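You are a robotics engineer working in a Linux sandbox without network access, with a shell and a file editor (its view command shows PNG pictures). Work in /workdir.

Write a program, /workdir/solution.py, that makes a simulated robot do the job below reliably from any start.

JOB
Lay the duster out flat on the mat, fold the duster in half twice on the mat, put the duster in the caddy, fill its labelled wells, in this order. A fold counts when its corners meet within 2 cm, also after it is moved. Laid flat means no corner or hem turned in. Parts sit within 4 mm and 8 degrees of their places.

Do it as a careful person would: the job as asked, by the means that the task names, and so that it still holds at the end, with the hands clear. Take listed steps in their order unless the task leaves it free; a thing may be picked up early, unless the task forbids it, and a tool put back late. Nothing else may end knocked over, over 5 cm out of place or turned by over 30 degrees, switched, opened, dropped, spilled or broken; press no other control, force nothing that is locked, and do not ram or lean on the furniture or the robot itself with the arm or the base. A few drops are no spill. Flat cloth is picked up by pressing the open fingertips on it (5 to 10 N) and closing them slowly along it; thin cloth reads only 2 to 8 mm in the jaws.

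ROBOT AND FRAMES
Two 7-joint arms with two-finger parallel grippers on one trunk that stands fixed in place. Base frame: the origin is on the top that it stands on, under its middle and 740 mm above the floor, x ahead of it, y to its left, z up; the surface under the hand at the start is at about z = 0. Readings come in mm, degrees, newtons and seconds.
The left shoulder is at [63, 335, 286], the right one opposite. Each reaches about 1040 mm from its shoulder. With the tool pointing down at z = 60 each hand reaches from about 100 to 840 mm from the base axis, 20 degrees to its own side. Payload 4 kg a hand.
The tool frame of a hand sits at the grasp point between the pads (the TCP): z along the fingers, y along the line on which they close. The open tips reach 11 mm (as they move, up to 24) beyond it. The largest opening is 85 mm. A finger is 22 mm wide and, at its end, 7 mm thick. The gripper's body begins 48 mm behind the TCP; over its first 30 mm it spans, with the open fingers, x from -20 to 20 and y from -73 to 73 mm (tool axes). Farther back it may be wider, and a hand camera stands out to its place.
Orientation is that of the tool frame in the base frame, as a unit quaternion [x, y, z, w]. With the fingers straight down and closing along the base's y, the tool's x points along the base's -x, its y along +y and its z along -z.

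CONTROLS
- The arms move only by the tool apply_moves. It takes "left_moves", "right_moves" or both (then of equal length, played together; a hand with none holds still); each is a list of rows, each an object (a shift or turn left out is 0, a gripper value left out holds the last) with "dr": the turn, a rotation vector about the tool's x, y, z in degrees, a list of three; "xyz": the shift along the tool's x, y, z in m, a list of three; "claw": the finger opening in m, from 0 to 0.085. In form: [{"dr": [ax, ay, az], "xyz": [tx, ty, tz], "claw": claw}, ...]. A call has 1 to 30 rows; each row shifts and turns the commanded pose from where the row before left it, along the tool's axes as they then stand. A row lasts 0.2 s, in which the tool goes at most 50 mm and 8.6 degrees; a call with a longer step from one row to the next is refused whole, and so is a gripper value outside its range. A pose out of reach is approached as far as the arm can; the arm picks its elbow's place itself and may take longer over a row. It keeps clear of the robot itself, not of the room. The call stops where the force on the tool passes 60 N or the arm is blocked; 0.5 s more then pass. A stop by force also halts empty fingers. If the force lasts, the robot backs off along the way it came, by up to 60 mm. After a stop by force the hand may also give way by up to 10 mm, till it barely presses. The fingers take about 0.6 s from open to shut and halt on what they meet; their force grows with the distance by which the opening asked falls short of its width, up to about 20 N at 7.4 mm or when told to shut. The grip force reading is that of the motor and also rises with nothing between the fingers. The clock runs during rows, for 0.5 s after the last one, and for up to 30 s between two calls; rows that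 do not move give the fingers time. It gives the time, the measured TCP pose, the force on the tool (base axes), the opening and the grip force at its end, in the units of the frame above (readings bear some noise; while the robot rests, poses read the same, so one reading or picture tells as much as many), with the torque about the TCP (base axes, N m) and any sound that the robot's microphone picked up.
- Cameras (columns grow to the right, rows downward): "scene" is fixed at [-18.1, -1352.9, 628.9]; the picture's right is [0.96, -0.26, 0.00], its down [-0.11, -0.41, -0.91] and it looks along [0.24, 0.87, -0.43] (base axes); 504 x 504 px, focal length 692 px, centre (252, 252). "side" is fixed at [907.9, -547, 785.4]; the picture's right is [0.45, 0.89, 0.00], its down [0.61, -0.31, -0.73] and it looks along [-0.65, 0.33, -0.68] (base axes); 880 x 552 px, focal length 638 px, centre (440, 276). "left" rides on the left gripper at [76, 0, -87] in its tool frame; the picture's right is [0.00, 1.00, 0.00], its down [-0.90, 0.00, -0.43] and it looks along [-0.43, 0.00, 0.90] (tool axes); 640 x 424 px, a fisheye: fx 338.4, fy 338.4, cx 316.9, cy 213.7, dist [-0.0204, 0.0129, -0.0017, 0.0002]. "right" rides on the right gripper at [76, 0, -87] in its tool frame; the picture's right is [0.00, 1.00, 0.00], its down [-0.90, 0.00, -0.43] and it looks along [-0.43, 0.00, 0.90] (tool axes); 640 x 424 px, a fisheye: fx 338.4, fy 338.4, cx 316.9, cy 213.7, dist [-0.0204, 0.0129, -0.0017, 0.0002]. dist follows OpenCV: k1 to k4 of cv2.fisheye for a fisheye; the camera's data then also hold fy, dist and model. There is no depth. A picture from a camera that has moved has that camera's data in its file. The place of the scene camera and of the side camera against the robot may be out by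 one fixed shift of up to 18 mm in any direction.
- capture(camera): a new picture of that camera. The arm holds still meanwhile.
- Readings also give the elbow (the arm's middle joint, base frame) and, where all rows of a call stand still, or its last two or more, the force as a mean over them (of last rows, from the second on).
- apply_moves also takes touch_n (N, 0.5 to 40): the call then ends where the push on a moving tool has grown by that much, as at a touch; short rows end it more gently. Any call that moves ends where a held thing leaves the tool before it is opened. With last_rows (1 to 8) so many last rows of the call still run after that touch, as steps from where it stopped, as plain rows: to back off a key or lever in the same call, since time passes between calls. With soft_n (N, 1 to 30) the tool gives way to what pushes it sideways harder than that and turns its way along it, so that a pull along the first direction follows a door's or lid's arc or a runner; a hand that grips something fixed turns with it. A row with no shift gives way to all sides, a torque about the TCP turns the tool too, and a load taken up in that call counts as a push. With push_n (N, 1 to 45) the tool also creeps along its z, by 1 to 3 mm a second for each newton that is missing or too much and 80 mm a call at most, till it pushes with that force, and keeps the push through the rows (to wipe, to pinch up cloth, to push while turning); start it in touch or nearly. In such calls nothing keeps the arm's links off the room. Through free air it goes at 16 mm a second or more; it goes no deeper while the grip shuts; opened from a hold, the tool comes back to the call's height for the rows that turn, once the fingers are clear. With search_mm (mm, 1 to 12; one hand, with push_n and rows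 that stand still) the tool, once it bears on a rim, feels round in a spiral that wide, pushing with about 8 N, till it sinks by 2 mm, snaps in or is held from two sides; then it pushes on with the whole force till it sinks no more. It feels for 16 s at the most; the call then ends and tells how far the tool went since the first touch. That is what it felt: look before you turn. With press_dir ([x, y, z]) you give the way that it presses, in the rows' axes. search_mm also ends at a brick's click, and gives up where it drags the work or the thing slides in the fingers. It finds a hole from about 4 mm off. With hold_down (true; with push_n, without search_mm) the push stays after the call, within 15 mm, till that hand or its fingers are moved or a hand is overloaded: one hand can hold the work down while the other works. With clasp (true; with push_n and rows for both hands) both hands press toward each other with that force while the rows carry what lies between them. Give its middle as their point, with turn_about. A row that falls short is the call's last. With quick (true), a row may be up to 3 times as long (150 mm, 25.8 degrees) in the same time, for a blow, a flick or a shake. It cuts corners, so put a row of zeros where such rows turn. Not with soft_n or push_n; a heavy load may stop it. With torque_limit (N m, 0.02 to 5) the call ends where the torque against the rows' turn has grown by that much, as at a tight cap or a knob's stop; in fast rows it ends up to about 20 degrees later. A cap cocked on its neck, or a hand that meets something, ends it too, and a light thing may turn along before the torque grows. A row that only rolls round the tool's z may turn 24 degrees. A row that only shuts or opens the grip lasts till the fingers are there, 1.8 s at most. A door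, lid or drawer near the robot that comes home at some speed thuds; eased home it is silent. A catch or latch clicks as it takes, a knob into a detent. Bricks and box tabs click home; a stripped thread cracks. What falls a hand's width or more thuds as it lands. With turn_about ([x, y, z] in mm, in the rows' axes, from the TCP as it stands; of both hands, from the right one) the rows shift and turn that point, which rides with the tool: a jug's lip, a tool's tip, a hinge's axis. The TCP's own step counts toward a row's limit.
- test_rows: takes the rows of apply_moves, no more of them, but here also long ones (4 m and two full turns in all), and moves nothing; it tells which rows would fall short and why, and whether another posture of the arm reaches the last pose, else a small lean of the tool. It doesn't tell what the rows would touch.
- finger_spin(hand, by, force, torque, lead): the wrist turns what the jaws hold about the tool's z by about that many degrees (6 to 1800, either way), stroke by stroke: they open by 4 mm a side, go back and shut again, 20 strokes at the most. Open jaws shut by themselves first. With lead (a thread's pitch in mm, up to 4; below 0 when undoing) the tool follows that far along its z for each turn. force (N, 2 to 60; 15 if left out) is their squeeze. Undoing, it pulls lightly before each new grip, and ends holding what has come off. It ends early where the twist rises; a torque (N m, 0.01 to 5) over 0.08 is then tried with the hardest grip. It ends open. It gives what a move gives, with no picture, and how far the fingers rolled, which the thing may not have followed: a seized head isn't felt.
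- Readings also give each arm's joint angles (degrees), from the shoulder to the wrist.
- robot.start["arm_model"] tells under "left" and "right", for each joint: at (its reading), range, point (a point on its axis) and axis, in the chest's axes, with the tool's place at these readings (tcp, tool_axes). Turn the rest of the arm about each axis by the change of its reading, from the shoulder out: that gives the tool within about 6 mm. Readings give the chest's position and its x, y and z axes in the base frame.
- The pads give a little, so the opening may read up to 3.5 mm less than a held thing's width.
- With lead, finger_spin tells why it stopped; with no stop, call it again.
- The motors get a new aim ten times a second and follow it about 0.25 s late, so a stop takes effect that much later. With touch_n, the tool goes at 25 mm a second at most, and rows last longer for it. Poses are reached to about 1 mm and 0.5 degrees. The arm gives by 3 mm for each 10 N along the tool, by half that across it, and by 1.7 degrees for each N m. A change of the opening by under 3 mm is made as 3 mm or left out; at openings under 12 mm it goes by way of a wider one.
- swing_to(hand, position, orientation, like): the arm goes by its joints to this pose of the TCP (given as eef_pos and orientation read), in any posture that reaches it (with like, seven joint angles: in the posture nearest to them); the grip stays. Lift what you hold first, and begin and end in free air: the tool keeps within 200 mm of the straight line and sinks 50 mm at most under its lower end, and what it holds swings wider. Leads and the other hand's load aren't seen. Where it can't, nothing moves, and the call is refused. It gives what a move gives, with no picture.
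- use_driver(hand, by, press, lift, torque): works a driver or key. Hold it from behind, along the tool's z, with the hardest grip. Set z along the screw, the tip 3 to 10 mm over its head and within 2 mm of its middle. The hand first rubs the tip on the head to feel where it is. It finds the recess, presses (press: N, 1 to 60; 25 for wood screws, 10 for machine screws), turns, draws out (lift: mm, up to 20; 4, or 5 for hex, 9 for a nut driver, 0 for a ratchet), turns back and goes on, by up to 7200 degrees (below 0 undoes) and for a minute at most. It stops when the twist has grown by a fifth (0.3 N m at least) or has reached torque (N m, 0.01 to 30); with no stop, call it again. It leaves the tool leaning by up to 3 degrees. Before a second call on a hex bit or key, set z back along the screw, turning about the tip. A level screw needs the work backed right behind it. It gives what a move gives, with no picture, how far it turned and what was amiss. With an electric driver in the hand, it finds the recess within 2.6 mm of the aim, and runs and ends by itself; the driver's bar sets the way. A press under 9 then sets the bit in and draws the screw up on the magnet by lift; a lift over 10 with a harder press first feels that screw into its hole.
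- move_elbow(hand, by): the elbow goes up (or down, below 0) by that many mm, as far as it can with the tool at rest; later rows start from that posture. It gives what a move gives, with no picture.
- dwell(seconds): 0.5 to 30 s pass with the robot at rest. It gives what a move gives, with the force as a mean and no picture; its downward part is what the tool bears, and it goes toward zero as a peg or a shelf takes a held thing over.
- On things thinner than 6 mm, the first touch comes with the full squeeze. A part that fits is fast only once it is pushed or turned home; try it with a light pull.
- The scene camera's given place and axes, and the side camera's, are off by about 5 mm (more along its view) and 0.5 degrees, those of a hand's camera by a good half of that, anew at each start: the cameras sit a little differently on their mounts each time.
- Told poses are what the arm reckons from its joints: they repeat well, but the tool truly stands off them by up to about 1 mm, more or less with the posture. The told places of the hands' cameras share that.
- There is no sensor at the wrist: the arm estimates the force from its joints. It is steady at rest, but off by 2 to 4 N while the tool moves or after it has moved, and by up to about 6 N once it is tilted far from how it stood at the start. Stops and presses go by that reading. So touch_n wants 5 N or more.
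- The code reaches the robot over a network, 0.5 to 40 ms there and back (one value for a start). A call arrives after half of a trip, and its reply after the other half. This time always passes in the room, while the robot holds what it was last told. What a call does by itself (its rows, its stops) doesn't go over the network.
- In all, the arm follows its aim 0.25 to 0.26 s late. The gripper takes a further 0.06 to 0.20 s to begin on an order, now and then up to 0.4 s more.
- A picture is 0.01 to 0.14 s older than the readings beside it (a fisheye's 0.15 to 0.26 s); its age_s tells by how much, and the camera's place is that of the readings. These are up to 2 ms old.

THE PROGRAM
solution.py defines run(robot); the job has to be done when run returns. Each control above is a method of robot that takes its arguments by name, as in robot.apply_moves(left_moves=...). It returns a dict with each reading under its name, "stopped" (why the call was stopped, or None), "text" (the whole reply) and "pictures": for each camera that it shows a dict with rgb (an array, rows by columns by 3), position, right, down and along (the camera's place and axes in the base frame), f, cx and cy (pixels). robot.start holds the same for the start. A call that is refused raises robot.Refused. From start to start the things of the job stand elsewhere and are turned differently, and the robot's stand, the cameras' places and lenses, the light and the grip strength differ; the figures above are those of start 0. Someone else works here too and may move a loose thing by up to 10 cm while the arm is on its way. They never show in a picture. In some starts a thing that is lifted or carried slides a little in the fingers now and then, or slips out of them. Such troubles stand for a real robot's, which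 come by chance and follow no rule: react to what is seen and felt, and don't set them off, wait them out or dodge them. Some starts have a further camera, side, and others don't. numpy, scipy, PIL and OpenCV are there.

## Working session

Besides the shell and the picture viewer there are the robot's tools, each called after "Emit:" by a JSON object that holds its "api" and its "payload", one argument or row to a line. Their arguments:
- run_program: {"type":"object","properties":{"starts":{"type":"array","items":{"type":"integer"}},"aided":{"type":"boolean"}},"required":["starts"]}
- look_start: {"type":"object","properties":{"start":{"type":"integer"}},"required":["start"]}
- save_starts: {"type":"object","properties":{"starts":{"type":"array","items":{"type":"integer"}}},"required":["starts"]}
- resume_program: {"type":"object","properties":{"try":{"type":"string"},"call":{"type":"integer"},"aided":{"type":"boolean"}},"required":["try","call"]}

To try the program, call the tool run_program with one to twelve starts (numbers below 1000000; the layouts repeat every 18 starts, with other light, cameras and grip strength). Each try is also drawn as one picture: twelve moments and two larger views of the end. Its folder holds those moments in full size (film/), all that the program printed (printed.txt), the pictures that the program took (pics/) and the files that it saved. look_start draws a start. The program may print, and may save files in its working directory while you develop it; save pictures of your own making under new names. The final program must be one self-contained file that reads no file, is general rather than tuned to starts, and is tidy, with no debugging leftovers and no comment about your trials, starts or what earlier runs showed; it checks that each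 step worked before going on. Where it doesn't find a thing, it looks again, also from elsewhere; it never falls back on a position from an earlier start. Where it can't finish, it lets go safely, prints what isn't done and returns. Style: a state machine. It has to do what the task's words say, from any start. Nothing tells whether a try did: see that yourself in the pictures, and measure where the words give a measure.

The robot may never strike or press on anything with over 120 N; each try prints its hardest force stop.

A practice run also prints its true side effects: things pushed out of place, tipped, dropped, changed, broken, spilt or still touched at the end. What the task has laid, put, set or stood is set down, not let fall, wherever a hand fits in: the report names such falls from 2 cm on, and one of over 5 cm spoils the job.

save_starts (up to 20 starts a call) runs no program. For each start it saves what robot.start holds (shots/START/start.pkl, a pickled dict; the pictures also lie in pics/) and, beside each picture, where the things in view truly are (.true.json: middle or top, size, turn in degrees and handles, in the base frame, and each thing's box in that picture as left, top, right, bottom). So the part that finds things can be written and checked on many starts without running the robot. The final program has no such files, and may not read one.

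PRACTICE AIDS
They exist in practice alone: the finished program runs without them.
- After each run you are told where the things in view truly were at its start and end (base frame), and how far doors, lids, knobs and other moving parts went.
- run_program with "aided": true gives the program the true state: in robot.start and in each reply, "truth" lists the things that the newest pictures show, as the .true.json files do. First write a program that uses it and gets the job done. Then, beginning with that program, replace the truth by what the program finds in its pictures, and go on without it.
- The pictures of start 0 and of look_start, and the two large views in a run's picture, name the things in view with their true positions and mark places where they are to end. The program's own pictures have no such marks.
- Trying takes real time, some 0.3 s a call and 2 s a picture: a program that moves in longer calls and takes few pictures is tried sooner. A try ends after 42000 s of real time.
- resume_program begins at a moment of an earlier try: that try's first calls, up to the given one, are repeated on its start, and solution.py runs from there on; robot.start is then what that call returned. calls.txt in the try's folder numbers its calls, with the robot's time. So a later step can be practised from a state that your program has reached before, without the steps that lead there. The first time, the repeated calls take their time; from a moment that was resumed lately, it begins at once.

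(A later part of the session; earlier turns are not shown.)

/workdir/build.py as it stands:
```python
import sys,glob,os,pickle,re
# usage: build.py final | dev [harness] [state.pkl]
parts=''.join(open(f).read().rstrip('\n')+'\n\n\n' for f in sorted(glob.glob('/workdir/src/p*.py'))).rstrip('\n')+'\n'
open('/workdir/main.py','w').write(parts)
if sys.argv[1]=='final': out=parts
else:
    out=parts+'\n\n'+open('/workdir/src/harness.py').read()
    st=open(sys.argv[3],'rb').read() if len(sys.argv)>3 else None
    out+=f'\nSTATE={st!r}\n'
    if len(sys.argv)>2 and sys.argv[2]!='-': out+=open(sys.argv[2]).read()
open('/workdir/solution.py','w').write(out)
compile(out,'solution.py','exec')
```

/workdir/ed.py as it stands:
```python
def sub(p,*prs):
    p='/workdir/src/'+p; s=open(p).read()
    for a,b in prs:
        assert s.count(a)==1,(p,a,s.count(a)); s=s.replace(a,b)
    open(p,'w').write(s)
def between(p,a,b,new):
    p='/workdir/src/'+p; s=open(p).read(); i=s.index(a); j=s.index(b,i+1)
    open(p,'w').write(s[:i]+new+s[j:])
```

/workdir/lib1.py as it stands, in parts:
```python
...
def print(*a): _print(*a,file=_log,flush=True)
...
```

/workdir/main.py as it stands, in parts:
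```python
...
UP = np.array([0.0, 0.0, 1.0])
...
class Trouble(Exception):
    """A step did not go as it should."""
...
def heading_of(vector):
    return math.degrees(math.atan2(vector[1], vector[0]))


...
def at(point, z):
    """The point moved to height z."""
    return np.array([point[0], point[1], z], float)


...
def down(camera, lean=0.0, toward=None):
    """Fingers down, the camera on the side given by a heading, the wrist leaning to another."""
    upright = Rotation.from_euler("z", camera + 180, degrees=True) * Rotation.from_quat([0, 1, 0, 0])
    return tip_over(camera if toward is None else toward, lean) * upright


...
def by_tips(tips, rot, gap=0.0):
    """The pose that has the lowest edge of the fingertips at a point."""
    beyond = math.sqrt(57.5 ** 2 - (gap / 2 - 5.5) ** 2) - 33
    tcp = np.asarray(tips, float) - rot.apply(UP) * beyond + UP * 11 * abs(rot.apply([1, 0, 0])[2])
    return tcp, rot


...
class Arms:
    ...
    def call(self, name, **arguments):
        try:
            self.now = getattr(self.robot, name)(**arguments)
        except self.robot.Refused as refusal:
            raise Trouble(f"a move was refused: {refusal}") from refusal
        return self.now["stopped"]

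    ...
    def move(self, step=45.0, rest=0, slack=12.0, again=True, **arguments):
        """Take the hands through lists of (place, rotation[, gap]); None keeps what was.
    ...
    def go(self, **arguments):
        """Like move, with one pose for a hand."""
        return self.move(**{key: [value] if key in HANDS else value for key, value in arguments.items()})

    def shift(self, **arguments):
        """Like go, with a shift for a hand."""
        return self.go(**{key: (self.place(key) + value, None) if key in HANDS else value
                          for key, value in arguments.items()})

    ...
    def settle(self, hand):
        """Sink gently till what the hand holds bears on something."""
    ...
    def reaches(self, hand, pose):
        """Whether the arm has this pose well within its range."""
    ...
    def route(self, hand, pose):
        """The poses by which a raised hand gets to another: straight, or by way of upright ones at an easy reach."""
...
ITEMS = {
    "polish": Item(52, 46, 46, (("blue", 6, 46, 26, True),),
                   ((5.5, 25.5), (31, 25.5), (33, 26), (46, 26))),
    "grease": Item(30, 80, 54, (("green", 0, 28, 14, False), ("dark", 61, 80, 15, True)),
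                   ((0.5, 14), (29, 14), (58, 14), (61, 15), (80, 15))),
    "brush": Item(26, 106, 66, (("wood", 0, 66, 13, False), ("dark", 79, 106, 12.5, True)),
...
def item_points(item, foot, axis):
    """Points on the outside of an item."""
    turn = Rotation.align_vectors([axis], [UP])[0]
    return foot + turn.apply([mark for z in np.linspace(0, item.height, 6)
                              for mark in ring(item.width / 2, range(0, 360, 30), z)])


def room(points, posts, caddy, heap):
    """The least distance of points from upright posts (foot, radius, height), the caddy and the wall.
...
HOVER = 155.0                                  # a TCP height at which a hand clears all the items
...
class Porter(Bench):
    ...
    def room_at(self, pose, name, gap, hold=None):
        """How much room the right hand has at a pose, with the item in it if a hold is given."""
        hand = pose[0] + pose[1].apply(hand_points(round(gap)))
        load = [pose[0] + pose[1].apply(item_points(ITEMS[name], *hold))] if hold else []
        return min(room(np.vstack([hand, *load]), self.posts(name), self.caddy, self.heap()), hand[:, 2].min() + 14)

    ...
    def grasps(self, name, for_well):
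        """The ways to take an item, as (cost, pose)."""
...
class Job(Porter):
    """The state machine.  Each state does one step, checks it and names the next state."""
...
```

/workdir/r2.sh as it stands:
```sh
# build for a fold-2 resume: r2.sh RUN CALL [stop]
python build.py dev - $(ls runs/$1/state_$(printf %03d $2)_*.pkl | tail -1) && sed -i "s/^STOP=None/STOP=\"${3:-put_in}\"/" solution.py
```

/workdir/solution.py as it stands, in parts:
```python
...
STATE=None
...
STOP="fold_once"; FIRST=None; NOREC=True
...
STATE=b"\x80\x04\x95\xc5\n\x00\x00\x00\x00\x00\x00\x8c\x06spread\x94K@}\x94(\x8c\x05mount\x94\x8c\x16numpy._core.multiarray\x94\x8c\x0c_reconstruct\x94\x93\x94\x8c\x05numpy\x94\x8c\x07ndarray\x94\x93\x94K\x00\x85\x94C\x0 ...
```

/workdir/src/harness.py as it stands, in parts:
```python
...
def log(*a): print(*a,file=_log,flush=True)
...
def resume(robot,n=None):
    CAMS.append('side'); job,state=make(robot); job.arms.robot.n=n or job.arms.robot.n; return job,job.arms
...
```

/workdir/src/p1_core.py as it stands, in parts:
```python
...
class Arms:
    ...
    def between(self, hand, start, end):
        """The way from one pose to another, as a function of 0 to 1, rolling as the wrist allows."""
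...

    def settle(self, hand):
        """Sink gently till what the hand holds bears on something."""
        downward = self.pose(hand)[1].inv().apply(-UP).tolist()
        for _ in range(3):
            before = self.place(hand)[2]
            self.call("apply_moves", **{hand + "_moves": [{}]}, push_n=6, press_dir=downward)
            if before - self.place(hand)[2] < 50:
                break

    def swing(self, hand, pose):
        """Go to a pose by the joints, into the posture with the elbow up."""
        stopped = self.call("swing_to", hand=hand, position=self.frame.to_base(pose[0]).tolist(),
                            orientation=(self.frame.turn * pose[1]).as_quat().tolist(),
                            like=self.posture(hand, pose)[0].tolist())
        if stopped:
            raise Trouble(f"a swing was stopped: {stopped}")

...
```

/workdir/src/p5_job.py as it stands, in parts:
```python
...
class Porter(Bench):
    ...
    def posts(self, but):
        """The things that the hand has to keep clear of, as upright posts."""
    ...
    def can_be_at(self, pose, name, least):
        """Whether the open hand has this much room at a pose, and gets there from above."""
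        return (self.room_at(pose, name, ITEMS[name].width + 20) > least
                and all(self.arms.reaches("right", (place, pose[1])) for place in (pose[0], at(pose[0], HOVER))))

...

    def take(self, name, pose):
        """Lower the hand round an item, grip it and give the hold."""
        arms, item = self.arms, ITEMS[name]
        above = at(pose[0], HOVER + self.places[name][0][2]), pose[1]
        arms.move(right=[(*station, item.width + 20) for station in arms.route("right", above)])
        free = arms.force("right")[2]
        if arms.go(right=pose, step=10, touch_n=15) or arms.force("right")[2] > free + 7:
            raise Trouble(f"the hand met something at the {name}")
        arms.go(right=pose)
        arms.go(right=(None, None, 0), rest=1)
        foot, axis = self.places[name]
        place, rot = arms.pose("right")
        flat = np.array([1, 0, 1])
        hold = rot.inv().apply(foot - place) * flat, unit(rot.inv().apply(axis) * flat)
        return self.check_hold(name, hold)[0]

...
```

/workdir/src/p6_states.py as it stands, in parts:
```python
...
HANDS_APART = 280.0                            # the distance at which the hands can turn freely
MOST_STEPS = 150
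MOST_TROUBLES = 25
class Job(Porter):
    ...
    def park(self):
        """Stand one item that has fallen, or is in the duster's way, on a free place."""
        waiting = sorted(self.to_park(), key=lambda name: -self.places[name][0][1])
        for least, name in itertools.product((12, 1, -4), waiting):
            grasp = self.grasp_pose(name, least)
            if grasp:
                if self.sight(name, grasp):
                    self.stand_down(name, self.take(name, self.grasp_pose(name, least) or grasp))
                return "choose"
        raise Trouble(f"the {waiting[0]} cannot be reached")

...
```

View /workdir/a.png

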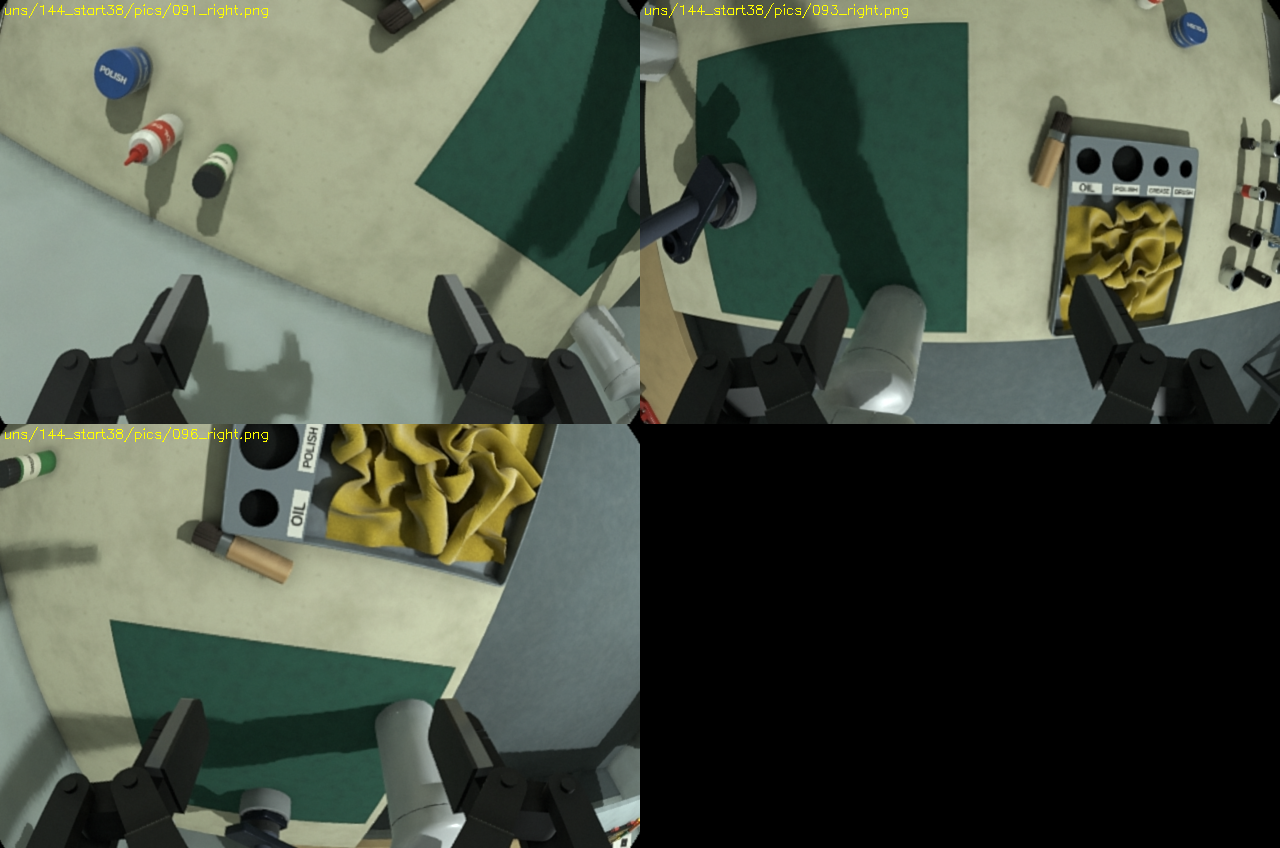

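```bash
cd /workdir && python build.py dev - && cat > off.py <<'E'
import pickle,numpy as np,types
import main as M
from main import *
def load(run,call):
    import glob
    st,n,(d,fr,model)=pickle.load(open(sorted(glob.glob(f'runs/{run}/state_{call:03d}_*.pkl'))[-1],'rb'))
    r=types.SimpleNamespace(start=dict(model)); job=Job(r)
    for k,v in d.items():
        if isinstance(v,tuple) and v and isinstance(v[0],str) and v[0]=='obj': o=object.__new__(getattr(M,v[1])); o.__dict__=v[2]; v=o
        setattr(job,k,v)
    job.arms.frame.__dict__=fr
    return job
E
python - <<'E'
from off import *
job=load('144_start38',80)
print(job.places['brush'],job.caddy.middle,job.caddy.heading)
out=[]
for (lean,bank,side,share),(c,p) in zip(itertools.product(range(-24, 45, 8), (0, -12, 12), (0, 180), (0.53, 0.68, 0.33)),job.grasps('brush',False)):
    out.append((round(job.room_at(p,'brush',46),1),round(job.room_at(p,'brush',36),1),lean,bank,side,share,job.arms.reaches('right',p),job.arms.reaches('right',(at(p[0],HOVER),p[1]))))
for o in sorted(out,reverse=True)[:25]: print(o)
E
```

```text
(array([334.89402521,   5.00576314,  13.        ]), array([0.32143907, 0.94693026, 0.        ])) [ 484.35572984 -120.72999957    0.        ] -0.8415089785403017
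(np.float64(-5.1), np.float64(-2.0), -24, 12, 180, 0.33, False, False)
(np.float64(-5.1), np.float64(-2.0), -24, 12, 0, 0.33, False, False)
(np.float64(-5.6), np.float64(-4.3), -16, 12, 180, 0.33, False, np.False_)
(np.float64(-5.6), np.float64(-4.3), -16, 12, 0, 0.33, False, True)
(np.float64(-7.2), np.float64(-7.2), 40, 12, 180, 0.68, False, np.False_)
(np.float64(-7.2), np.float64(-7.2), 40, 12, 0, 0.68, True, True)
(np.float64(-7.6), np.float64(-5.0), -8, 12, 180, 0.33, False, np.False_)
(np.float64(-7.6), np.float64(-5.0), -8, 12, 0, 0.33, False, True)
(np.float64(-7.7), np.float64(-7.7), 32, 12, 180, 0.68, np.False_, np.False_)
(np.float64(-7.7), np.float64(-7.7), 32, 12, 0, 0.68, True, True)
(np.float64(-7.9), np.float64(-7.7), 24, 12, 180, 0.68, np.False_, np.False_)
(np.float64(-7.9), np.float64(-7.7), 24, 12, 0, 0.68, True, True)
(np.float64(-8.6), np.float64(-8.6), 16, 12, 180, 0.68, np.False_, np.False_)
(np.float64(-8.6), np.float64(-8.6), 16, 12, 0, 0.68, True, True)
(np.float64(-9.5), np.float64(-5.5), 8, 12, 180, 0.33, np.False_, np.False_)
(np.float64(-9.5), np.float64(-5.5), 8, 12, 0, 0.33, True, True)
(np.float64(-9.5), np.float64(-5.6), 0, 12, 180, 0.33, np.False_, np.False_)
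(np.float64(-9.5), np.float64(-5.6), 0, 12, 0, 0.33, True, True)
(np.float64(-9.5), np.float64(-8.6), -8, 12, 180, 0.53, False, np.False_)
(np.float64(-9.5), np.float64(-8.6), -8, 12, 0, 0.53, True, True)
(np.float64(-9.6), np.float64(-5.4), 24, 12, 180, 0.33, np.False_, np.False_)
(np.float64(-9.6), np.float64(-5.4), 24, 12, 0, 0.33, True, True)
(np.float64(-9.6), np.float64(-5.4), 16, 12, 180, 0.33, np.False_, np.False_)
(np.float64(-9.6), np.float64(-5.4), 16, 12, 0, 0.33, True, True)
(np.float64(-9.6), np.float64(-7.0), -24, 12, 180, 0.53, False, False)
```

```bash
cd /workdir && python - <<'E'
from ed import *
sub('p5_job.py',('''    def take(self, name, pose):''','''    def roll_clear(self, name):
        """Roll a lying item, with the fingertips on its top, away from what keeps the hand off it."""
        arms, item, (foot, axis) = self.arms, ITEMS[name], self.places[name]
        sides = [heading_of(axis) + turn for turn in (90, -90) if axis[2] < 0.7]
        ways = sorted(map(along, sides), key=lambda way: -room(item_points(item, foot + way * 25, axis),
                                                               self.posts(name), self.caddy, 0))
        for way, lean, side in itertools.product(ways[:1], (0, 15, -15), sides):
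            top = foot + axis * item.height * 0.45 + UP * (item.width / 2 + 8)
            place, rot = by_tips(top - way * 7, down(side, lean, heading_of(axis)))
            if self.can_be_at((place, rot), name, 0):
                arms.move(right=[(*station, 0) for station in arms.route("right", (at(place, HOVER), rot))])
                arms.go(right=(place, rot), step=15)
                arms.settle("right")
                arms.shift(right=way * 42, step=4)
                arms.go(right=(at(arms.place("right"), HOVER), None))
                return
        raise Trouble(f"the {name} cannot be reached")

    def take(self, name, pose):'''))
sub('p6_states.py',('''        raise Trouble(f"the {waiting[0]} cannot be reached")''','''        self.roll_clear(waiting[0])
        return "recover"'''))
E
sh r2.sh 144_start38 69 spread
```

```text
(no output)
```

Emit:
{"api": "resume_program", "payload": {
  "try": "144_start38",
  "call": 69,
  "aided": true
}}

```text
start 38: the program ran to its end; ended at 123 s after 2 calls; force stops 0; side effects: none; picture: runs/147_start38/film.png
truly, at the start (base frame, mm): duster middle [370.0, -532.0, 17.0], its own corners [[224.0, -544.0, 12.0], [368.0, -685.0, 5.0], [484.0, -574.0, 5.0], [354.0, -388.0, 5.0]], 35% lying open; mat top [110.0, -103.0, 2.0], turned 45.0 degrees; caddy top [368.0, -531.0, 4.0], turned 44.0 degrees; caddy middle [395.0, -504.0, 13.0], turned -46.0 degrees; tool oil dropper middle [241.0, -413.0, 54.0], turned 10.0 degrees; polish tin middle [388.0, -253.0, 23.0], turned 132.0 degrees; grease stick middle [215.0, -357.0, 40.0], turned 127.0 degrees; round brush middle [288.0, -325.0, 53.0], turned -67.0 degrees; deep twenty-four socket middle [584.0, -682.0, 33.0], turned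 -57.0 degrees; short thirty-two socket middle [524.0, -744.0, 19.0], turned 151.0 degrees; spark plug socket middle [641.0, -624.0, 32.0], turned -66.0 degrees; tall socket extension middle [638.0, -740.0, 63.0], turned -75.0 degrees; deep eighteen socket middle [576.0, -797.0, 33.0], turned 165.0 degrees; deep twenty-seven socket middle [698.0, -679.0, 33.0], turned -60.0 degrees; drive adaptor middle [705.0, -565.0, 20.0], turned -58.0 degrees; short twenty-four socket middle [756.0, -619.0, 19.0], turned 175.0 degrees
truly, at the end (base frame, mm): duster middle [370.0, -532.0, 17.0], its own corners [[223.0, -543.0, 12.0], [367.0, -685.0, 5.0], [484.0, -574.0, 5.0], [354.0, -387.0, 5.0]], 35% lying open; mat top [110.0, -103.0, 2.0], turned 45.0 degrees; caddy top [368.0, -531.0, 4.0], turned 44.0 degrees; caddy middle [396.0, -504.0, 13.0], turned -46.0 degrees; tool oil dropper middle [698.0, -248.0, 54.0], turned 10.0 degrees; polish tin middle [714.0, -331.0, 23.0], turned 132.0 degrees; grease stick middle [645.0, -196.0, 40.0], turned -98.0 degrees; round brush middle [395.0, -313.0, 14.0], turned 116.0 degrees; drive adaptor middle [705.0, -565.0, 20.0], turned -58.0 degrees
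The job is done.
```

```bash
cd /workdir && grep -v "joints allow" runs/147_start38/log.txt | cut -c1-170 | head -90
```

```text
== recover after call 69 rt=89 cpu=0
#70 t=122.5 ap l [-72.2 268.1 299.6] F=[-0.1  0.8 -0.5] gap=85.0 J=[ 50  -4   5 112   0  72  -1] 
#70 t=122.5 ap r [444.3 312.1 154.7] F=[ 0.8 -1.2  0.8] gap=70.0 J=[ 14  45 -16  74  34  64  84] 
      own [[391, -231, 12], [593, -230, 5], [598, -69, 5], [373, -28, 5]] D 298/298 open 0.35 top 55.0
#71 t=123.5 ap l [-72.2 268.1 299.5] F=[-0.1  0.8 -0.5] gap=85.0 J=[ 50  -4   5 112   0  72  -1] 
#71 t=123.5 ap r [444.6 311.8 185.8] F=[ 0.4 -1.1 -0.1] gap=70.0 J=[ 14  43 -16  71  33  67  86] 
== end rt=90
```

```bash
cd /workdir && cat > r4.sh <<'E'
# r4.sh RUN CALL STATE STOP : resume, with recovery allowed
python build.py dev - runs/$1/state_$(printf %03d $2)_$3.pkl && sed -i "s/^STOP=None; FIRST=None; NOREC=True/STOP=\"${4:-none}\"; FIRST=None; NOREC=False/" solution.py
E
sh r4.sh 144_start38 69 park spread
```

```text
(no output)
```

Emit:
{"api": "resume_program", "payload": {
  "try": "144_start38",
  "call": 69,
  "aided": true
}}

```text
start 38: the program ran to its end; ended at 1840 s after 802 calls; force stops 0; side effects: none; picture: runs/148_start38/film.png
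truly, at the start (base frame, mm): duster middle [370.0, -532.0, 17.0], its own corners [[224.0, -544.0, 12.0], [368.0, -685.0, 5.0], [484.0, -574.0, 5.0], [354.0, -388.0, 5.0]], 35% lying open; mat top [110.0, -103.0, 2.0], turned 45.0 degrees; caddy top [368.0, -531.0, 4.0], turned 44.0 degrees; caddy middle [395.0, -504.0, 13.0], turned -46.0 degrees; tool oil dropper middle [241.0, -413.0, 54.0], turned 10.0 degrees; polish tin middle [388.0, -253.0, 23.0], turned 132.0 degrees; grease stick middle [215.0, -357.0, 40.0], turned 127.0 degrees; round brush middle [288.0, -325.0, 53.0], turned -67.0 degrees; deep twenty-four socket middle [584.0, -682.0, 33.0], turned -57.0 degrees; short thirty-two socket middle [524.0, -744.0, 19.0], turned 151.0 degrees; spark plug socket middle [641.0, -624.0, 32.0], turned -66.0 degrees; tall socket extension middle [638.0, -740.0, 63.0], turned -75.0 degrees; deep eighteen socket middle [576.0, -797.0, 33.0], turned 165.0 degrees; deep twenty-seven socket middle [698.0, -679.0, 33.0], turned -60.0 degrees; drive adaptor middle [705.0, -565.0, 20.0], turned -58.0 degrees; short twenty-four socket middle [756.0, -619.0, 19.0], turned 175.0 degrees
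truly, at the end (base frame, mm): duster middle [370.0, -532.0, 17.0], its own corners [[223.0, -543.0, 12.0], [367.0, -685.0, 5.0], [484.0, -574.0, 5.0], [354.0, -387.0, 5.0]], 35% lying open; mat top [110.0, -103.0, 2.0], turned 45.0 degrees; caddy top [368.0, -531.0, 4.0], turned 44.0 degrees; caddy middle [396.0, -504.0, 13.0], turned -46.0 degrees; tool oil dropper middle [698.0, -248.0, 54.0], turned 10.0 degrees; polish tin middle [714.0, -331.0, 23.0], turned 132.0 degrees; grease stick middle [645.0, -196.0, 40.0], turned -98.0 degrees; round brush middle [395.0, -313.0, 14.0], turned 116.0 degrees
Not done: lay the duster flat, fold it once, fold it again, put it in the caddy, put the oil in its well, put the polish in its well, put the grease in its well, put the brush in its well.
```

```bash
cd /workdir && grep -v -E "joints allow|own \[" runs/148_start38/log.txt | cut -c1-150 | head -70
```

```text
== park after call 69 rt=0 cpu=0
#70 t=123.7 ap r [355.   46.7 155. ] F=[-0.5 -0.2 -0.4] gap=0.0 J=[-20  18 -27 120  12  44 103] 
#71 t=125.6 ap r [354.7  46.1  58. ] F=[-0.4 -0.5  1. ] gap=0.0 J=[-13  31 -19 126  22  26  94] 
#72 t=126.3 ap r [355.2  46.3  56.9] F=[-0.6 -0.   0.5] gap=0.0 J=[-13  31 -19 126  22  26  93] 
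#73 t=129.1 ap r [314.8  59.4  56.6] F=[0.6 0.5 0.7] gap=0.0 J=[ -5  30 -18 129  22  24  86] 
#74 t=130.2 ap r [315.3  59.5 155.1] F=[ 1.3 -0.1 -0.7] gap=0.0 J=[-15  16 -28 122  11  44  96] 
== recover after call 74 rt=5 cpu=1
#75 t=131.7 ap l [-72.2 268.1 299.5] F=[-0.   0.7 -0.5] gap=85.0 J=[ 50  -4   4 112   0  72  -1] 
#75 t=131.7 ap r [315.4  59.5 155. ] F=[ 1.2 -0.2 -0.4] gap=22.0 J=[-15  17 -28 122  11  44  96] 
#76 t=132.6 ap l [-72.2 268.1 299.5] F=[-0.   0.7 -0.5] gap=85.0 J=[ 50  -4   4 112   0  72  -1] 
#76 t=132.6 ap r [315.3  60.3 185.9] F=[-0.4  0.3  0.1] gap=22.0 J=[-16  13 -29 119   8  50  99] 
#77 t=138.9 ap l [-72.2 268.1 299.5] F=[-0.1  0.6 -0.5] gap=85.0 J=[ 50  -4   4 112   0  72  -1] 
#77 t=138.9 ap r [376.4 221.5 278.5] F=[-0.1 -0.7  0.3] gap=85.0 J=[  21   24   15   81  -11   74 -109] 
      true caddy [485.8 -81.3  13. ] tilt 0
      true tool oil dropper [518.3 313.2  54. ] tilt 0
      true polish tin [588.3 265.9  23. ] tilt 0
      true grease stick [444.1 312.5  40. ] tilt 0
      true round brush [350.  53.  14.] tilt 90
#79 t=143.5 ap r [218.1   3.3 367.4] F=[-0.2 -0.2  0.9] gap=85.0 J=[ 30 -23  12 114  -2  77  27] 
#81 t=146.6 ap r [382.3 -18.2 265.8] F=[-0.6 -0.4 -0.3] gap=85.0 J=[  6   9  22 106  -6  74 -17] 
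   standing 52 [589.5 265.8   0. ] 0 0.52
   lying 52 [590.8 237.4  26. ] 77 0.61
   standing 30 [445.2 313.9   0. ] 0 0.57
   lying 30 [448.8 278.5  15. ] 95 0.43
   standing 26 [369.6  44.7   0. ] 0 0.25
   lying 26 [336.    3.8  13. ] 73 0.51
   standing 35 [519.2 314.4   0. ] 0 0.36
   lying 35 [494.2 275.6  17.5] 57 0.31
#83 t=152.0 ap l [-72.2 268.1 299.6] F=[-0.2  0.6 -0.5] gap=85.0 J=[ 50  -4   4 112   0  72  -1] 
#83 t=152.0 ap r [277.6 -26.2 398. ] F=[ 0.4  0.4 -0.1] gap=85.0 J=[ 24 -21  21 106  -1  84  42] 
#85 t=154.5 sw r [277.3 -26.6 397.8] F=[-1.1 -0.   1.1] gap=85.0 J=[-14 -18  -1 106 -12  86  59] 
   cloth [[393, -235], [595, -231], [573, -34], [379, -29]] sides [201.5 198.1 194.2 206. ] area 0.306 blunt [15.6 19.8 67.2 15.6]
== park after call 85 rt=21 cpu=4
#86 t=158.1 ap r [355.2  46.  155.7] F=[-0.4 -0.   0.2] gap=0.0 J=[ -3  16  -5 120   2  44 114] 
#87 t=160.0 ap r [354.3  45.2  58.6] F=[0.  0.  0.5] gap=0.0 J=[ -2  29  -4 127   5  24 111] 
#88 t=160.8 ap r [354.2  45.2  56.9] F=[0.1 0.  1.2] gap=0.0 J=[ -2  29  -4 127   5  24 111] 
#89 t=164.2 ap r [314.9  58.3  56.6] F=[1.8 0.6 0.2] gap=0.0 J=[  5  28  -4 130   4  22 105] 
#90 t=165.4 ap r [314.9  58.8 154.7] F=[ 0.1 -0.6 -0.6] gap=0.0 J=[  2  14  -7 123   2  43 107] 
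== recover after call 90 rt=27 cpu=4
#91 t=166.7 ap l [-72.1 268.1 299.6] F=[-0.2  0.6 -0.4] gap=85.0 J=[ 50  -4   4 112   0  72  -1] 
#91 t=166.7 ap r [314.9  58.8 154.4] F=[ 0.1 -0.6 -0.1] gap=22.0 J=[  2  14  -7 123   2  43 107] 
#92 t=167.6 ap l [-72.2 268.1 299.5] F=[-0.2  0.6 -0.5] gap=85.0 J=[ 50  -4   4 112   0  72  -1] 
#92 t=167.6 ap r [315.1  58.1 185.1] F=[-0.1 -0.4  0. ] gap=22.0 J=[  1  11  -7 120   2  49 108] 
#93 t=173.9 ap l [-72.1 268.1 299.5] F=[-0.2  0.6 -0.4] gap=85.0 J=[ 50  -4   4 112   0  72  -1] 
#93 t=173.9 ap r [376.  221.3 279.3] F=[-1.   0.1 -1.3] gap=85.0 J=[  34   26   36   82  -20   76 -101] 
#95 t=178.5 ap r [219.    3.2 367.9] F=[ 0.8  0.3 -0.2] gap=85.0 J=[ 52 -26  22 114   7  78  13] 
#97 t=181.8 ap r [381.8 -16.5 263.8] F=[-0.9  0.4  0.1] gap=85.0 J=[ 26  11  46 107 -10  74 -11] 
#98 t=184.6 sw r [381.5 -16.3 264. ] F=[ 0.9 -0.4 -0.1] gap=85.0 J=[-12   9   2 106  -3  73 -20] 
   standing 52 [588.6 265.3   0. ] 0 0.52
   lying 52 [590.2 237.2  26. ] 76 0.62
   standing 30 [445.2 313.6   0. ] 0 0.58
   lying 30 [448.2 278.4  15. ] 94 0.43
   standing 26 [369.4  44.8   0. ] 0 0.26
   lying 26 [335.3   4.6  13. ] 72 0.52
   standing 35 [518.5 314.2   0. ] 0 0.35
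   lying 35 [494.  275.2  17.5] 57 0.31
#100 t=189.9 ap l [-72.2 268.1 299.6] F=[-0.3  0.7 -0.6] gap=85.0 J=[ 50  -4   4 112   0  72  -1] 
#100 t=189.9 ap r [278.4 -26.8 398.3] F=[-0.4  0.4  0.4] gap=85.0 J=[ -2 -18   6 106  -8  85  54] 
   cloth [[393, -235], [595, -232], [573, -33], [380, -29]] sides [201.4 199.8 193.2 206.4] area 0.308 blunt [17.  15.6 67.2 14.1]
== park after call 101 rt=42 cpu=7
#102 t=192.9 ap r [355.   46.7 154.7] F=[-0.8 -0.3  0.3] gap=0.0 J=[  6  16   5 120  -2  44 118] 
#103 t=194.8 ap r [354.6  45.9  57.6] F=[0.5 0.2 1.2] gap=0.0 J=[  4  29   3 127  -4  24 119] 
#104 t=195.6 ap r [354.4  45.8  57. ] F=[0.1 0.8 1.5] gap=0.0 J=[  3  29   3 127  -4  24 119] 
#105 t=198.3 ap r [315.   59.2  56.5] F=[ 1.4 -1.3  0.3] gap=0.0 J=[ 10  28   3 130  -4  22 113] 
#106 t=199.4 ap r [314.2  58.7 156.1] F=[-0.1 -0.1 -0.6] gap=0.0 J=[ 11  14   4 123  -2  43 110] 
== recover after call 106 rt=48 cpu=7
#107 t=200.8 ap l [-72.2 268.1 299.6] F=[-0.2  0.6 -0.6] gap=85.0 J=[ 50  -4   4 112   0  72  -1] 
#107 t=200.8 ap r [314.3  58.8 155.7] F=[-0.   0.1 -0.4] gap=22.0 J=[ 11  14   4 123  -2  43 110] 
#108 t=201.5 ap l [-72.1 268.1 299.5] F=[-0.2  0.6 -0.6] gap=85.0 J=[ 50  -4   4 112   0  72  -1] 
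#108 t=201.5 ap r [314.8  57.8 184.2] F=[-0.1  0.6 -0.9] gap=22.0 J=[ 11  11   4 120  -1  49 110] 
```

```bash
cd /workdir && grep -v -E "joints allow|own \[" runs/144_start44/log.txt | sed -n '/== park after call 12/,/== park after call 2/p' | cut -c1-200; grep -h "push\|press" runs/144_start44/log.txt | sed 's/left joints allow.*right joints allow[^]]*\]//' | sort | uniq -c | sort -rn | head; sed -n 66,76p runs/148_start38/calls.txt | cut -c1-300
```

```text
66 117.8 s apply_moves
67 118.5 s apply_moves
68 119.9 s apply_moves
69 121.2 s apply_moves
70 123.7 s apply_moves
71 125.6 s apply_moves
72 126.3 s apply_moves
73 129.1 s apply_moves
74 130.2 s apply_moves
75 131.7 s apply_moves
76 132.6 s apply_moves
```

```bash
cd /workdir && grep -v -E "joints allow|own \[" runs/144_start36/log.txt | sed -n '/== park after call 12/,/== park after call 25/p' | cut -c1-160; cat > x2.py <<'E'
@guarded
def run(robot):
    job,arms=resume(robot)
    pose=by_tips([250,100,45],down(30))
    arms.move(right=[(at(pose[0],160),pose[1],0),pose])
    for rows,kw in (([{}],{}),([{}]*3,{}),([{}]*3,{'press_dir':[0,0,1]}),([{}]*10,{'press_dir':[0,0,1]}),([{}]*30,{'press_dir':[0,0,1]})):
        arms.go(right=pose)
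        arms.call("apply_moves", right_moves=rows, push_n=6, **kw)
        log(len(rows),kw,[l for l in arms.now['text'].split('\n') if not re.match(r'(clock|left|right|chest|truth)',l)])
E
python build.py dev x2.py runs/144_start38/state_069_park.pkl
```

```text
== park after call 12 rt=23 cpu=5
#13 t=25.2 ap r [302.4 220.5 154.4] F=[0.3 0.1 0.7] gap=85.3 J=[ 10  30 -17  98  11  53 -10] 
   standing 30 [284.6 176.6   0. ] 0 0.58
#15 t=26.3 ap r [282.4 175.5 155.7] F=[0.9 1.6 0.3] gap=50.0 J=[  9  25 -18 107  10  50 -10] 
#16 t=30.9 ap r [282.1 175.9  54.5] F=[0.4 1.1 1. ] gap=50.0 J=[ 12  36 -14 113  14  33 -13] 
#17 t=31.6 ap r [282.3 175.5  54.4] F=[0.5 0.9 1.1] gap=50.0 J=[ 12  36 -14 113  14  33 -13] 
#18 t=33.3 ap r [282.6 175.6  54.1] F=[0.5 0.6 0.2] gap=29.6 J=[ 13  36 -13 114  15  32 -14] 
   held 30 [-0.9  0.  54.1] was [-0.2 -0.  54.1] tilt 1.1
#20 t=37.8 ap r [587.6 262.6  72.4] F=[-0.1  1.  -0.4] gap=29.6 J=[ -6  60 -14  53  13  68  16] 
      true grease stick [587.6 262.3  59. ] tilt 0
   held 30 [-0.9  0.  54.5] was [-0.2 -0.  54.1] tilt 1.1
#22 t=39.4 ap r [588.1 265.   54.7] F=[0.2 0.4 0.3] gap=29.6 J=[ -5  61 -14  53  13  66  16] 
#23 t=40.1 ap r [588.6 265.4  53.9] F=[-0.2 -0.4  2.1] gap=29.6 J=[ -6  62 -14  53  13  67  16] 
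#24 t=41.4 ap r [587.5 265.2  52.9] F=[-0.   0.4 -0.3] gap=48.3 J=[ -6  62 -14  53  13  67  16] 
#25 t=42.7 ap r [587.5 265.8 154.3] F=[-0.4  0.4  0. ] gap=48.3 J=[ -5  56 -14  46  12  79  17] 
== park after call 25 rt=41 cpu=5
```

Emit:
{"api": "resume_program", "payload": {
  "try": "144_start38",
  "call": 69
}}

```text
start 38: the program ran to its end; ended at 142 s after 11 calls; force stops 0; side effects: none; picture: runs/149_start38/film.png
truly, at the start (base frame, mm): duster middle [370.0, -532.0, 17.0], its own corners [[224.0, -544.0, 12.0], [368.0, -685.0, 5.0], [484.0, -574.0, 5.0], [354.0, -388.0, 5.0]], 35% lying open; mat top [110.0, -103.0, 2.0], turned 45.0 degrees; caddy top [368.0, -531.0, 4.0], turned 44.0 degrees; caddy middle [395.0, -504.0, 13.0], turned -46.0 degrees; tool oil dropper middle [241.0, -413.0, 54.0], turned 10.0 degrees; polish tin middle [388.0, -253.0, 23.0], turned 132.0 degrees; grease stick middle [215.0, -357.0, 40.0], turned 127.0 degrees; round brush middle [288.0, -325.0, 53.0], turned -67.0 degrees; deep twenty-four socket middle [584.0, -682.0, 33.0], turned -57.0 degrees; short thirty-two socket middle [524.0, -744.0, 19.0], turned 151.0 degrees; spark plug socket middle [641.0, -624.0, 32.0], turned -66.0 degrees; tall socket extension middle [638.0, -740.0, 63.0], turned -75.0 degrees; deep eighteen socket middle [576.0, -797.0, 33.0], turned 165.0 degrees; deep twenty-seven socket middle [698.0, -679.0, 33.0], turned -60.0 degrees; drive adaptor middle [705.0, -565.0, 20.0], turned -58.0 degrees; short twenty-four socket middle [756.0, -619.0, 19.0], turned 175.0 degrees
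truly, at the end (base frame, mm): duster middle [370.0, -532.0, 17.0], its own corners [[223.0, -543.0, 12.0], [367.0, -685.0, 5.0], [484.0, -574.0, 5.0], [354.0, -387.0, 5.0]], 35% lying open; mat top [110.0, -103.0, 2.0], turned 45.0 degrees; caddy top [368.0, -531.0, 4.0], turned 44.0 degrees; caddy middle [396.0, -504.0, 13.0], turned -46.0 degrees; tool oil dropper middle [698.0, -248.0, 54.0], turned 10.0 degrees; polish tin middle [714.0, -331.0, 23.0], turned 132.0 degrees; grease stick middle [645.0, -196.0, 40.0], turned -98.0 degrees; round brush middle [395.0, -313.0, 14.0], turned 116.0 degrees
```

```bash
cd /workdir && grep -v -E "joints allow|own \[" runs/149_start38/log.txt | cut -c1-250 | head -70
```

```text
#70 t=125.9 ap r [247.9  98.7  68.3] F=[1.1 0.2 0.6] gap=0.0 J=[ 26  26   5 129  -4  25 -33] 
#71 t=126.7 ap r [247.8  98.5  69.8] F=[1.1 0.9 0.5] gap=0.0 J=[ 26  26   4 129  -5  25 -32] 
#72 t=127.4 ap r [247.6  98.7  67.8] F=[1.1 0.4 0.5] gap=0.0 J=[ 25  26   4 129  -5  24 -32] 
1 {} []
#73 t=128.2 ap r [248.3  98.9  69.3] F=[0.4 0.4 0.2] gap=0.0 J=[ 25  26   4 129  -5  25 -32] 
#74 t=129.3 ap r [248.4  98.1  63.2] F=[0.4 0.8 1. ] gap=0.0 J=[ 24  27   4 129  -5  24 -32] 
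3 {} []
#75 t=130.1 ap r [247.8  98.9  69.3] F=[ 0.6  0.2 -1.3] gap=0.0 J=[ 26  26   5 129  -4  25 -33] 
#76 t=131.2 ap r [248.1  98.6  61.7] F=[ 0.1 -0.1  0.5] gap=0.0 J=[ 26  27   5 129  -5  24 -32] 
3 {'press_dir': [0, 0, 1]} []
#77 t=131.9 ap r [247.9  98.3  69.7] F=[-0.   0.1 -0.8] gap=0.0 J=[ 25  26   4 129  -5  25 -32] 
#78 t=134.4 ap r [247.8  98.4  56.5] F=[ 0.8 -0.2  1.2] gap=0.0 J=[ 25  28   4 130  -5  22 -32] 
10 {'press_dir': [0, 0, 1]} []
#79 t=135.2 ap r [247.6  97.8  69.3] F=[ 0.3  0.4 -1.2] gap=0.0 J=[ 26  26   4 129  -5  25 -32] 
#80 t=141.7 ap r [247.4  98.8  30.7] F=[0.8 0.6 1.7] gap=0.0 J=[ 24  32   3 131  -6  17 -31] 
30 {'press_dir': [0, 0, 1]} []
```

```bash
cd /workdir && python - <<'E'
from ed import *
between('p1_core.py','    def settle(self, hand):','    def swing(','''    def settle(self, hand):
        """Sink the last few mm, till the hand or what it holds bears lightly on something."""
        downward = self.pose(hand)[1].inv().apply(-UP).tolist()
        self.call("apply_moves", **{hand + "_moves": [{}] * 8}, push_n=5, press_dir=downward)

''')
sub('p5_job.py',('UP * (item.width / 2 + 8)','UP * (item.width / 2 + 4)'))
sub('p6_states.py',('''            arms.settle("right")
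        elif gripping''','''            arms.go(right=(at(arms.place("right"), 20), None), step=3, touch_n=6)
        elif gripping'''))
E
sh r4.sh 144_start38 69 park spread; sed -i 's/^MOST_STEPS = 150/MOST_STEPS = 7/' solution.py
```

```text
(no output)
```

Emit:
{"api": "resume_program", "payload": {
  "try": "144_start38",
  "call": 69,
  "aided": true
}}

```text
start 38: the program ran to its end; ended at 215 s after 49 calls; force stops 0; side effects: none; picture: runs/150_start38/film.png
truly, at the start (base frame, mm): duster middle [370.0, -532.0, 17.0], its own corners [[224.0, -544.0, 12.0], [368.0, -685.0, 5.0], [484.0, -574.0, 5.0], [354.0, -388.0, 5.0]], 35% lying open; mat top [110.0, -103.0, 2.0], turned 45.0 degrees; caddy top [368.0, -531.0, 4.0], turned 44.0 degrees; caddy middle [395.0, -504.0, 13.0], turned -46.0 degrees; tool oil dropper middle [241.0, -413.0, 54.0], turned 10.0 degrees; polish tin middle [388.0, -253.0, 23.0], turned 132.0 degrees; grease stick middle [215.0, -357.0, 40.0], turned 127.0 degrees; round brush middle [288.0, -325.0, 53.0], turned -67.0 degrees; deep twenty-four socket middle [584.0, -682.0, 33.0], turned -57.0 degrees; short thirty-two socket middle [524.0, -744.0, 19.0], turned 151.0 degrees; spark plug socket middle [641.0, -624.0, 32.0], turned -66.0 degrees; tall socket extension middle [638.0, -740.0, 63.0], turned -75.0 degrees; deep eighteen socket middle [576.0, -797.0, 33.0], turned 165.0 degrees; deep twenty-seven socket middle [698.0, -679.0, 33.0], turned -60.0 degrees; drive adaptor middle [705.0, -565.0, 20.0], turned -58.0 degrees; short twenty-four socket middle [756.0, -619.0, 19.0], turned 175.0 degrees
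truly, at the end (base frame, mm): duster middle [370.0, -532.0, 17.0], its own corners [[223.0, -543.0, 12.0], [367.0, -685.0, 5.0], [484.0, -574.0, 5.0], [354.0, -387.0, 5.0]], 35% lying open; mat top [110.0, -103.0, 2.0], turned 45.0 degrees; caddy top [368.0, -531.0, 4.0], turned 44.0 degrees; caddy middle [396.0, -504.0, 13.0], turned -46.0 degrees; tool oil dropper middle [698.0, -248.0, 54.0], turned 10.0 degrees; polish tin middle [714.0, -331.0, 23.0], turned 132.0 degrees; grease stick middle [645.0, -196.0, 40.0], turned -98.0 degrees; round brush middle [596.0, -145.0, 53.0], turned -63.0 degrees
park: a move was stopped: stopped in row 9 (right hand): the held thing left the tool; the commanded pose is now the measured one
Not done: lay the duster flat, fold it once, fold it again, put it in the caddy, put the oil in its well, put the polish in its well, put the grease in its well, put the brush in its well.
```

```bash
cd /workdir && grep -v -E "joints allow|own \[| ap l |standing|lying [35]" runs/150_start38/log.txt | cut -c1-150 | head -60
```

```text
== park after call 69 rt=0 cpu=0
#70 t=123.5 ap r [355.1  47.  155.2] F=[-0.5 -0.1 -0.6] gap=0.0 J=[-20  18 -27 120  12  44 103] 
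#71 t=125.4 ap r [355.1  46.2  53.9] F=[-0.5 -0.2  1.2] gap=0.0 J=[-12  31 -18 126  22  26  93] 
#72 t=127.5 ap r [355.3  46.7  50.1] F=[ 1.1 -0.2  6.9] gap=0.0 J=[-12  32 -18 126  23  25  92] 
#73 t=130.3 ap r [315.7  59.9  50.2] F=[1.5 0.8 4.1] gap=0.0 J=[ -4  31 -16 129  22  23  86] 
#74 t=131.6 ap r [315.9  59.5 153.5] F=[-0.3 -0.4 -1.1] gap=0.0 J=[-15  17 -28 122  11  44  96] 
== recover after call 74 rt=8 cpu=1
#75 t=133.1 ap r [315.7  59.5 153.5] F=[-0.3 -0.4 -1.1] gap=22.0 J=[-15  17 -28 122  11  44  96] 
#76 t=134.0 ap r [316.3  59.6 184.7] F=[-0.4 -0.3 -0.4] gap=22.0 J=[-16  13 -29 119   8  50  99] 
#77 t=140.3 ap r [375.5 220.5 280.1] F=[-0.7  1.   0. ] gap=85.0 J=[  21   24   15   82  -11   73 -109] 
      true caddy [485.8 -81.3  13. ] tilt 0
      true tool oil dropper [518.3 313.2  54. ] tilt 0
      true polish tin [588.3 265.9  23. ] tilt 0
      true grease stick [444.1 312.5  40. ] tilt 0
      true round brush [328.1  60.8  13. ] tilt 90
#79 t=144.9 ap r [217.6   4.5 368.8] F=[0.6 1.  1.9] gap=85.0 J=[ 29 -22  11 113  -2  78  26] 
#81 t=148.1 ap r [382.2 -17.3 264.2] F=[ 0.4 -0.5 -0.5] gap=85.0 J=[  6   9  22 106  -6  74 -17] 
   lying 26 [313.1  11.5  13. ] 72 0.8
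#83 t=153.4 ap r [277.  -26.7 397.9] F=[ 0.8  0.3 -0.2] gap=85.0 J=[ 24 -22  21 107  -1  83  41] 
#85 t=155.8 sw r [276.8 -26.4 398.2] F=[ 0.2 -0.5  0.2] gap=85.0 J=[-13 -19  -1 106 -11  85  58] 
   cloth [[394, -234], [596, -230], [573, -33], [380, -28]] sides [202.4 198.9 192.8 206.7] area 0.307 blunt [14.1 18.4 67.2 15.6]
== park after call 85 rt=25 cpu=4
#86 t=158.1 ap r [338.8  93.1 167.4] F=[-0.1 -0.4 -0.3] gap=85.0 J=[  0  29 -16 100  12  68   5] 
   lying 26 [315.   11.6  13. ] 73 0.67
#88 t=159.2 ap r [321.7  53.5 168.1] F=[1.5 0.1 0.6] gap=46.5 J=[ 11  28 -13 105  20  72  -9] 
#89 t=165.1 ap r [321.   53.8  34.5] F=[ 1.1 -0.9  1.3] gap=46.5 J=[ 14  44  -9 111  25  52 -16] 
#90 t=165.8 ap r [320.2  55.2  34.8] F=[ 1.1 -1.6  1. ] gap=46.5 J=[ 14  44  -9 111  25  52 -16] 
#91 t=167.1 ap r [320.2  55.2  34.7] F=[ 1.1 -1.7  1.4] gap=27.3 J=[ 14  44  -9 111  25  52 -16] 
   held 26 [-33.2   0.   37.4] was [-32.5   0.   38.9] tilt 1.7
#93 t=169.7 ap r [343.2 174.3  63. ] F=[ 0.3 -1.3  0.1] gap=0.0 J=[ 23  31   9 131  37  -5 -28] stopped in row 9 (right hand): the held thing left the
!! TROUBLE a move was stopped: stopped in row 9 (right hand): the held thing left the tool; the commanded pose is now the measured one
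== recover after call 93 rt=34 cpu=4
#94 t=171.0 ap r [343.4 174.2  63. ] F=[ 0.1 -1.1  0.1] gap=22.0 J=[ 23  31   9 131  37  -5 -28] 
#95 t=172.6 ap r [342.9 173.7 185.4] F=[ 0.8 -0.4  0.1] gap=22.0 J=[ -6  15 -26 122  23  24 -12] 
#96 t=176.7 ap r [376.2 220.3 280.1] F=[0.6 0.2 0.8] gap=85.0 J=[  11   24    0   81   -5   73 -115] 
      true round brush [347.2 160.5  14. ] tilt 90
#98 t=181.2 ap r [218.9   3.4 367.8] F=[-0.2  0.9  0.2] gap=85.0 J=[ 14 -22   3 113  -7  78  35] 
#100 t=184.4 ap r [382.  -17.9 263.7] F=[0.6 0.2 0.9] gap=85.0 J=[ -7   9   8 106  -4  73 -19] 
   lying 26 [332.8 110.6  13. ] 72 0.82
#102 t=189.7 ap r [277.  -26.2 399.1] F=[ 0.4 -1.1  0.1] gap=85.0 J=[  6 -19  11 106  -6  84  50] 
   cloth [[393, -234], [594, -231], [573, -34], [380, -28]] sides [200.9 198.  193.3 206.1] area 0.308 blunt [14.8 20.5 70.  14.1]
== park after call 103 rt=48 cpu=7
#104 t=192.4 ap r [363.9 213.1 167.1] F=[-0.4 -0.9  1. ] gap=85.0 J=[17 47  1 66  3 91 10] 
   lying 26 [333.3 112.5  13. ] 73 0.57
#106 t=193.8 ap r [349.7 171.6 168.1] F=[1.2 1.1 0.3] gap=45.8 J=[17 41  1 78  4 84 10] 
#107 t=200.0 ap r [349.7 170.6  29.2] F=[ 0.4 -0.2  0.5] gap=45.8 J=[17 53  1 83  4 67  9] 
#108 t=200.7 ap r [350.2 172.   29.3] F=[ 0.  -1.4 -0.6] gap=45.8 J=[17 53  1 83  4 68  9] 
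#109 t=202.0 ap r [350.2 172.   29.2] F=[-0.1 -1.6 -0.2] gap=26.9 J=[17 53  1 83  4 68  9] 
   held 26 [-52.3   0.   40.3] was [-51.5   0.   41.2] tilt 0.0
#111 t=206.6 ap r [367.1 296.1  82.6] F=[-0.8 -0.6  1. ] gap=26.2 J=[-12  63 -28 137  12 -74  31] 
      true round brush [371.9 312.5  69. ] tilt 1
   held 26 [-53.6   0.   43. ] was [-51.5   0.   41.2] tilt 0.0
#113 t=208.2 ap r [367.6 297.6  66. ] F=[-1.1 -1.2  4.3] gap=26.2 J=[-11  66 -27 136  12 -75  31] 
#114 t=210.4 ap r [367.6 297.6  66. ] F=[-1.6 -1.4  4.3] gap=26.2 J=[-12  66 -27 136  12 -75  31] 
#115 t=211.5 ap r [367.6 297.3  64.5] F=[-0.9 -0.6  1.5] gap=44.4 J=[-12  66 -27 136  12 -75  31] 
#116 t=212.8 ap r [367.7 297.6 155.4] F=[-1.6 -0.4  0.4] gap=44.4 J=[-14  48 -32 138   6 -62  26] 
#117 t=214.1 ap r [367.8 297.5 155.4] F=[-1.6 -0.4  0.2] gap=66.5 J=[-14  48 -32 138   6 -62  26] 
#118 t=214.9 ap r [367.8 297.3 185.2] F=[-1.3 -1.6 -0.1] gap=66.5 J=[-15  42 -34 138   5 -56  24] 
== end rt=65
```

```bash
cd /workdir && cat > b2.sh <<'E'
python build.py dev - && sed -i 's/^STOP=None; FIRST=None; NOREC=True/STOP="lay_anew"; FIRST=None; NOREC=False/' solution.py
E
sh b2.sh
```

```text
(no output)
```

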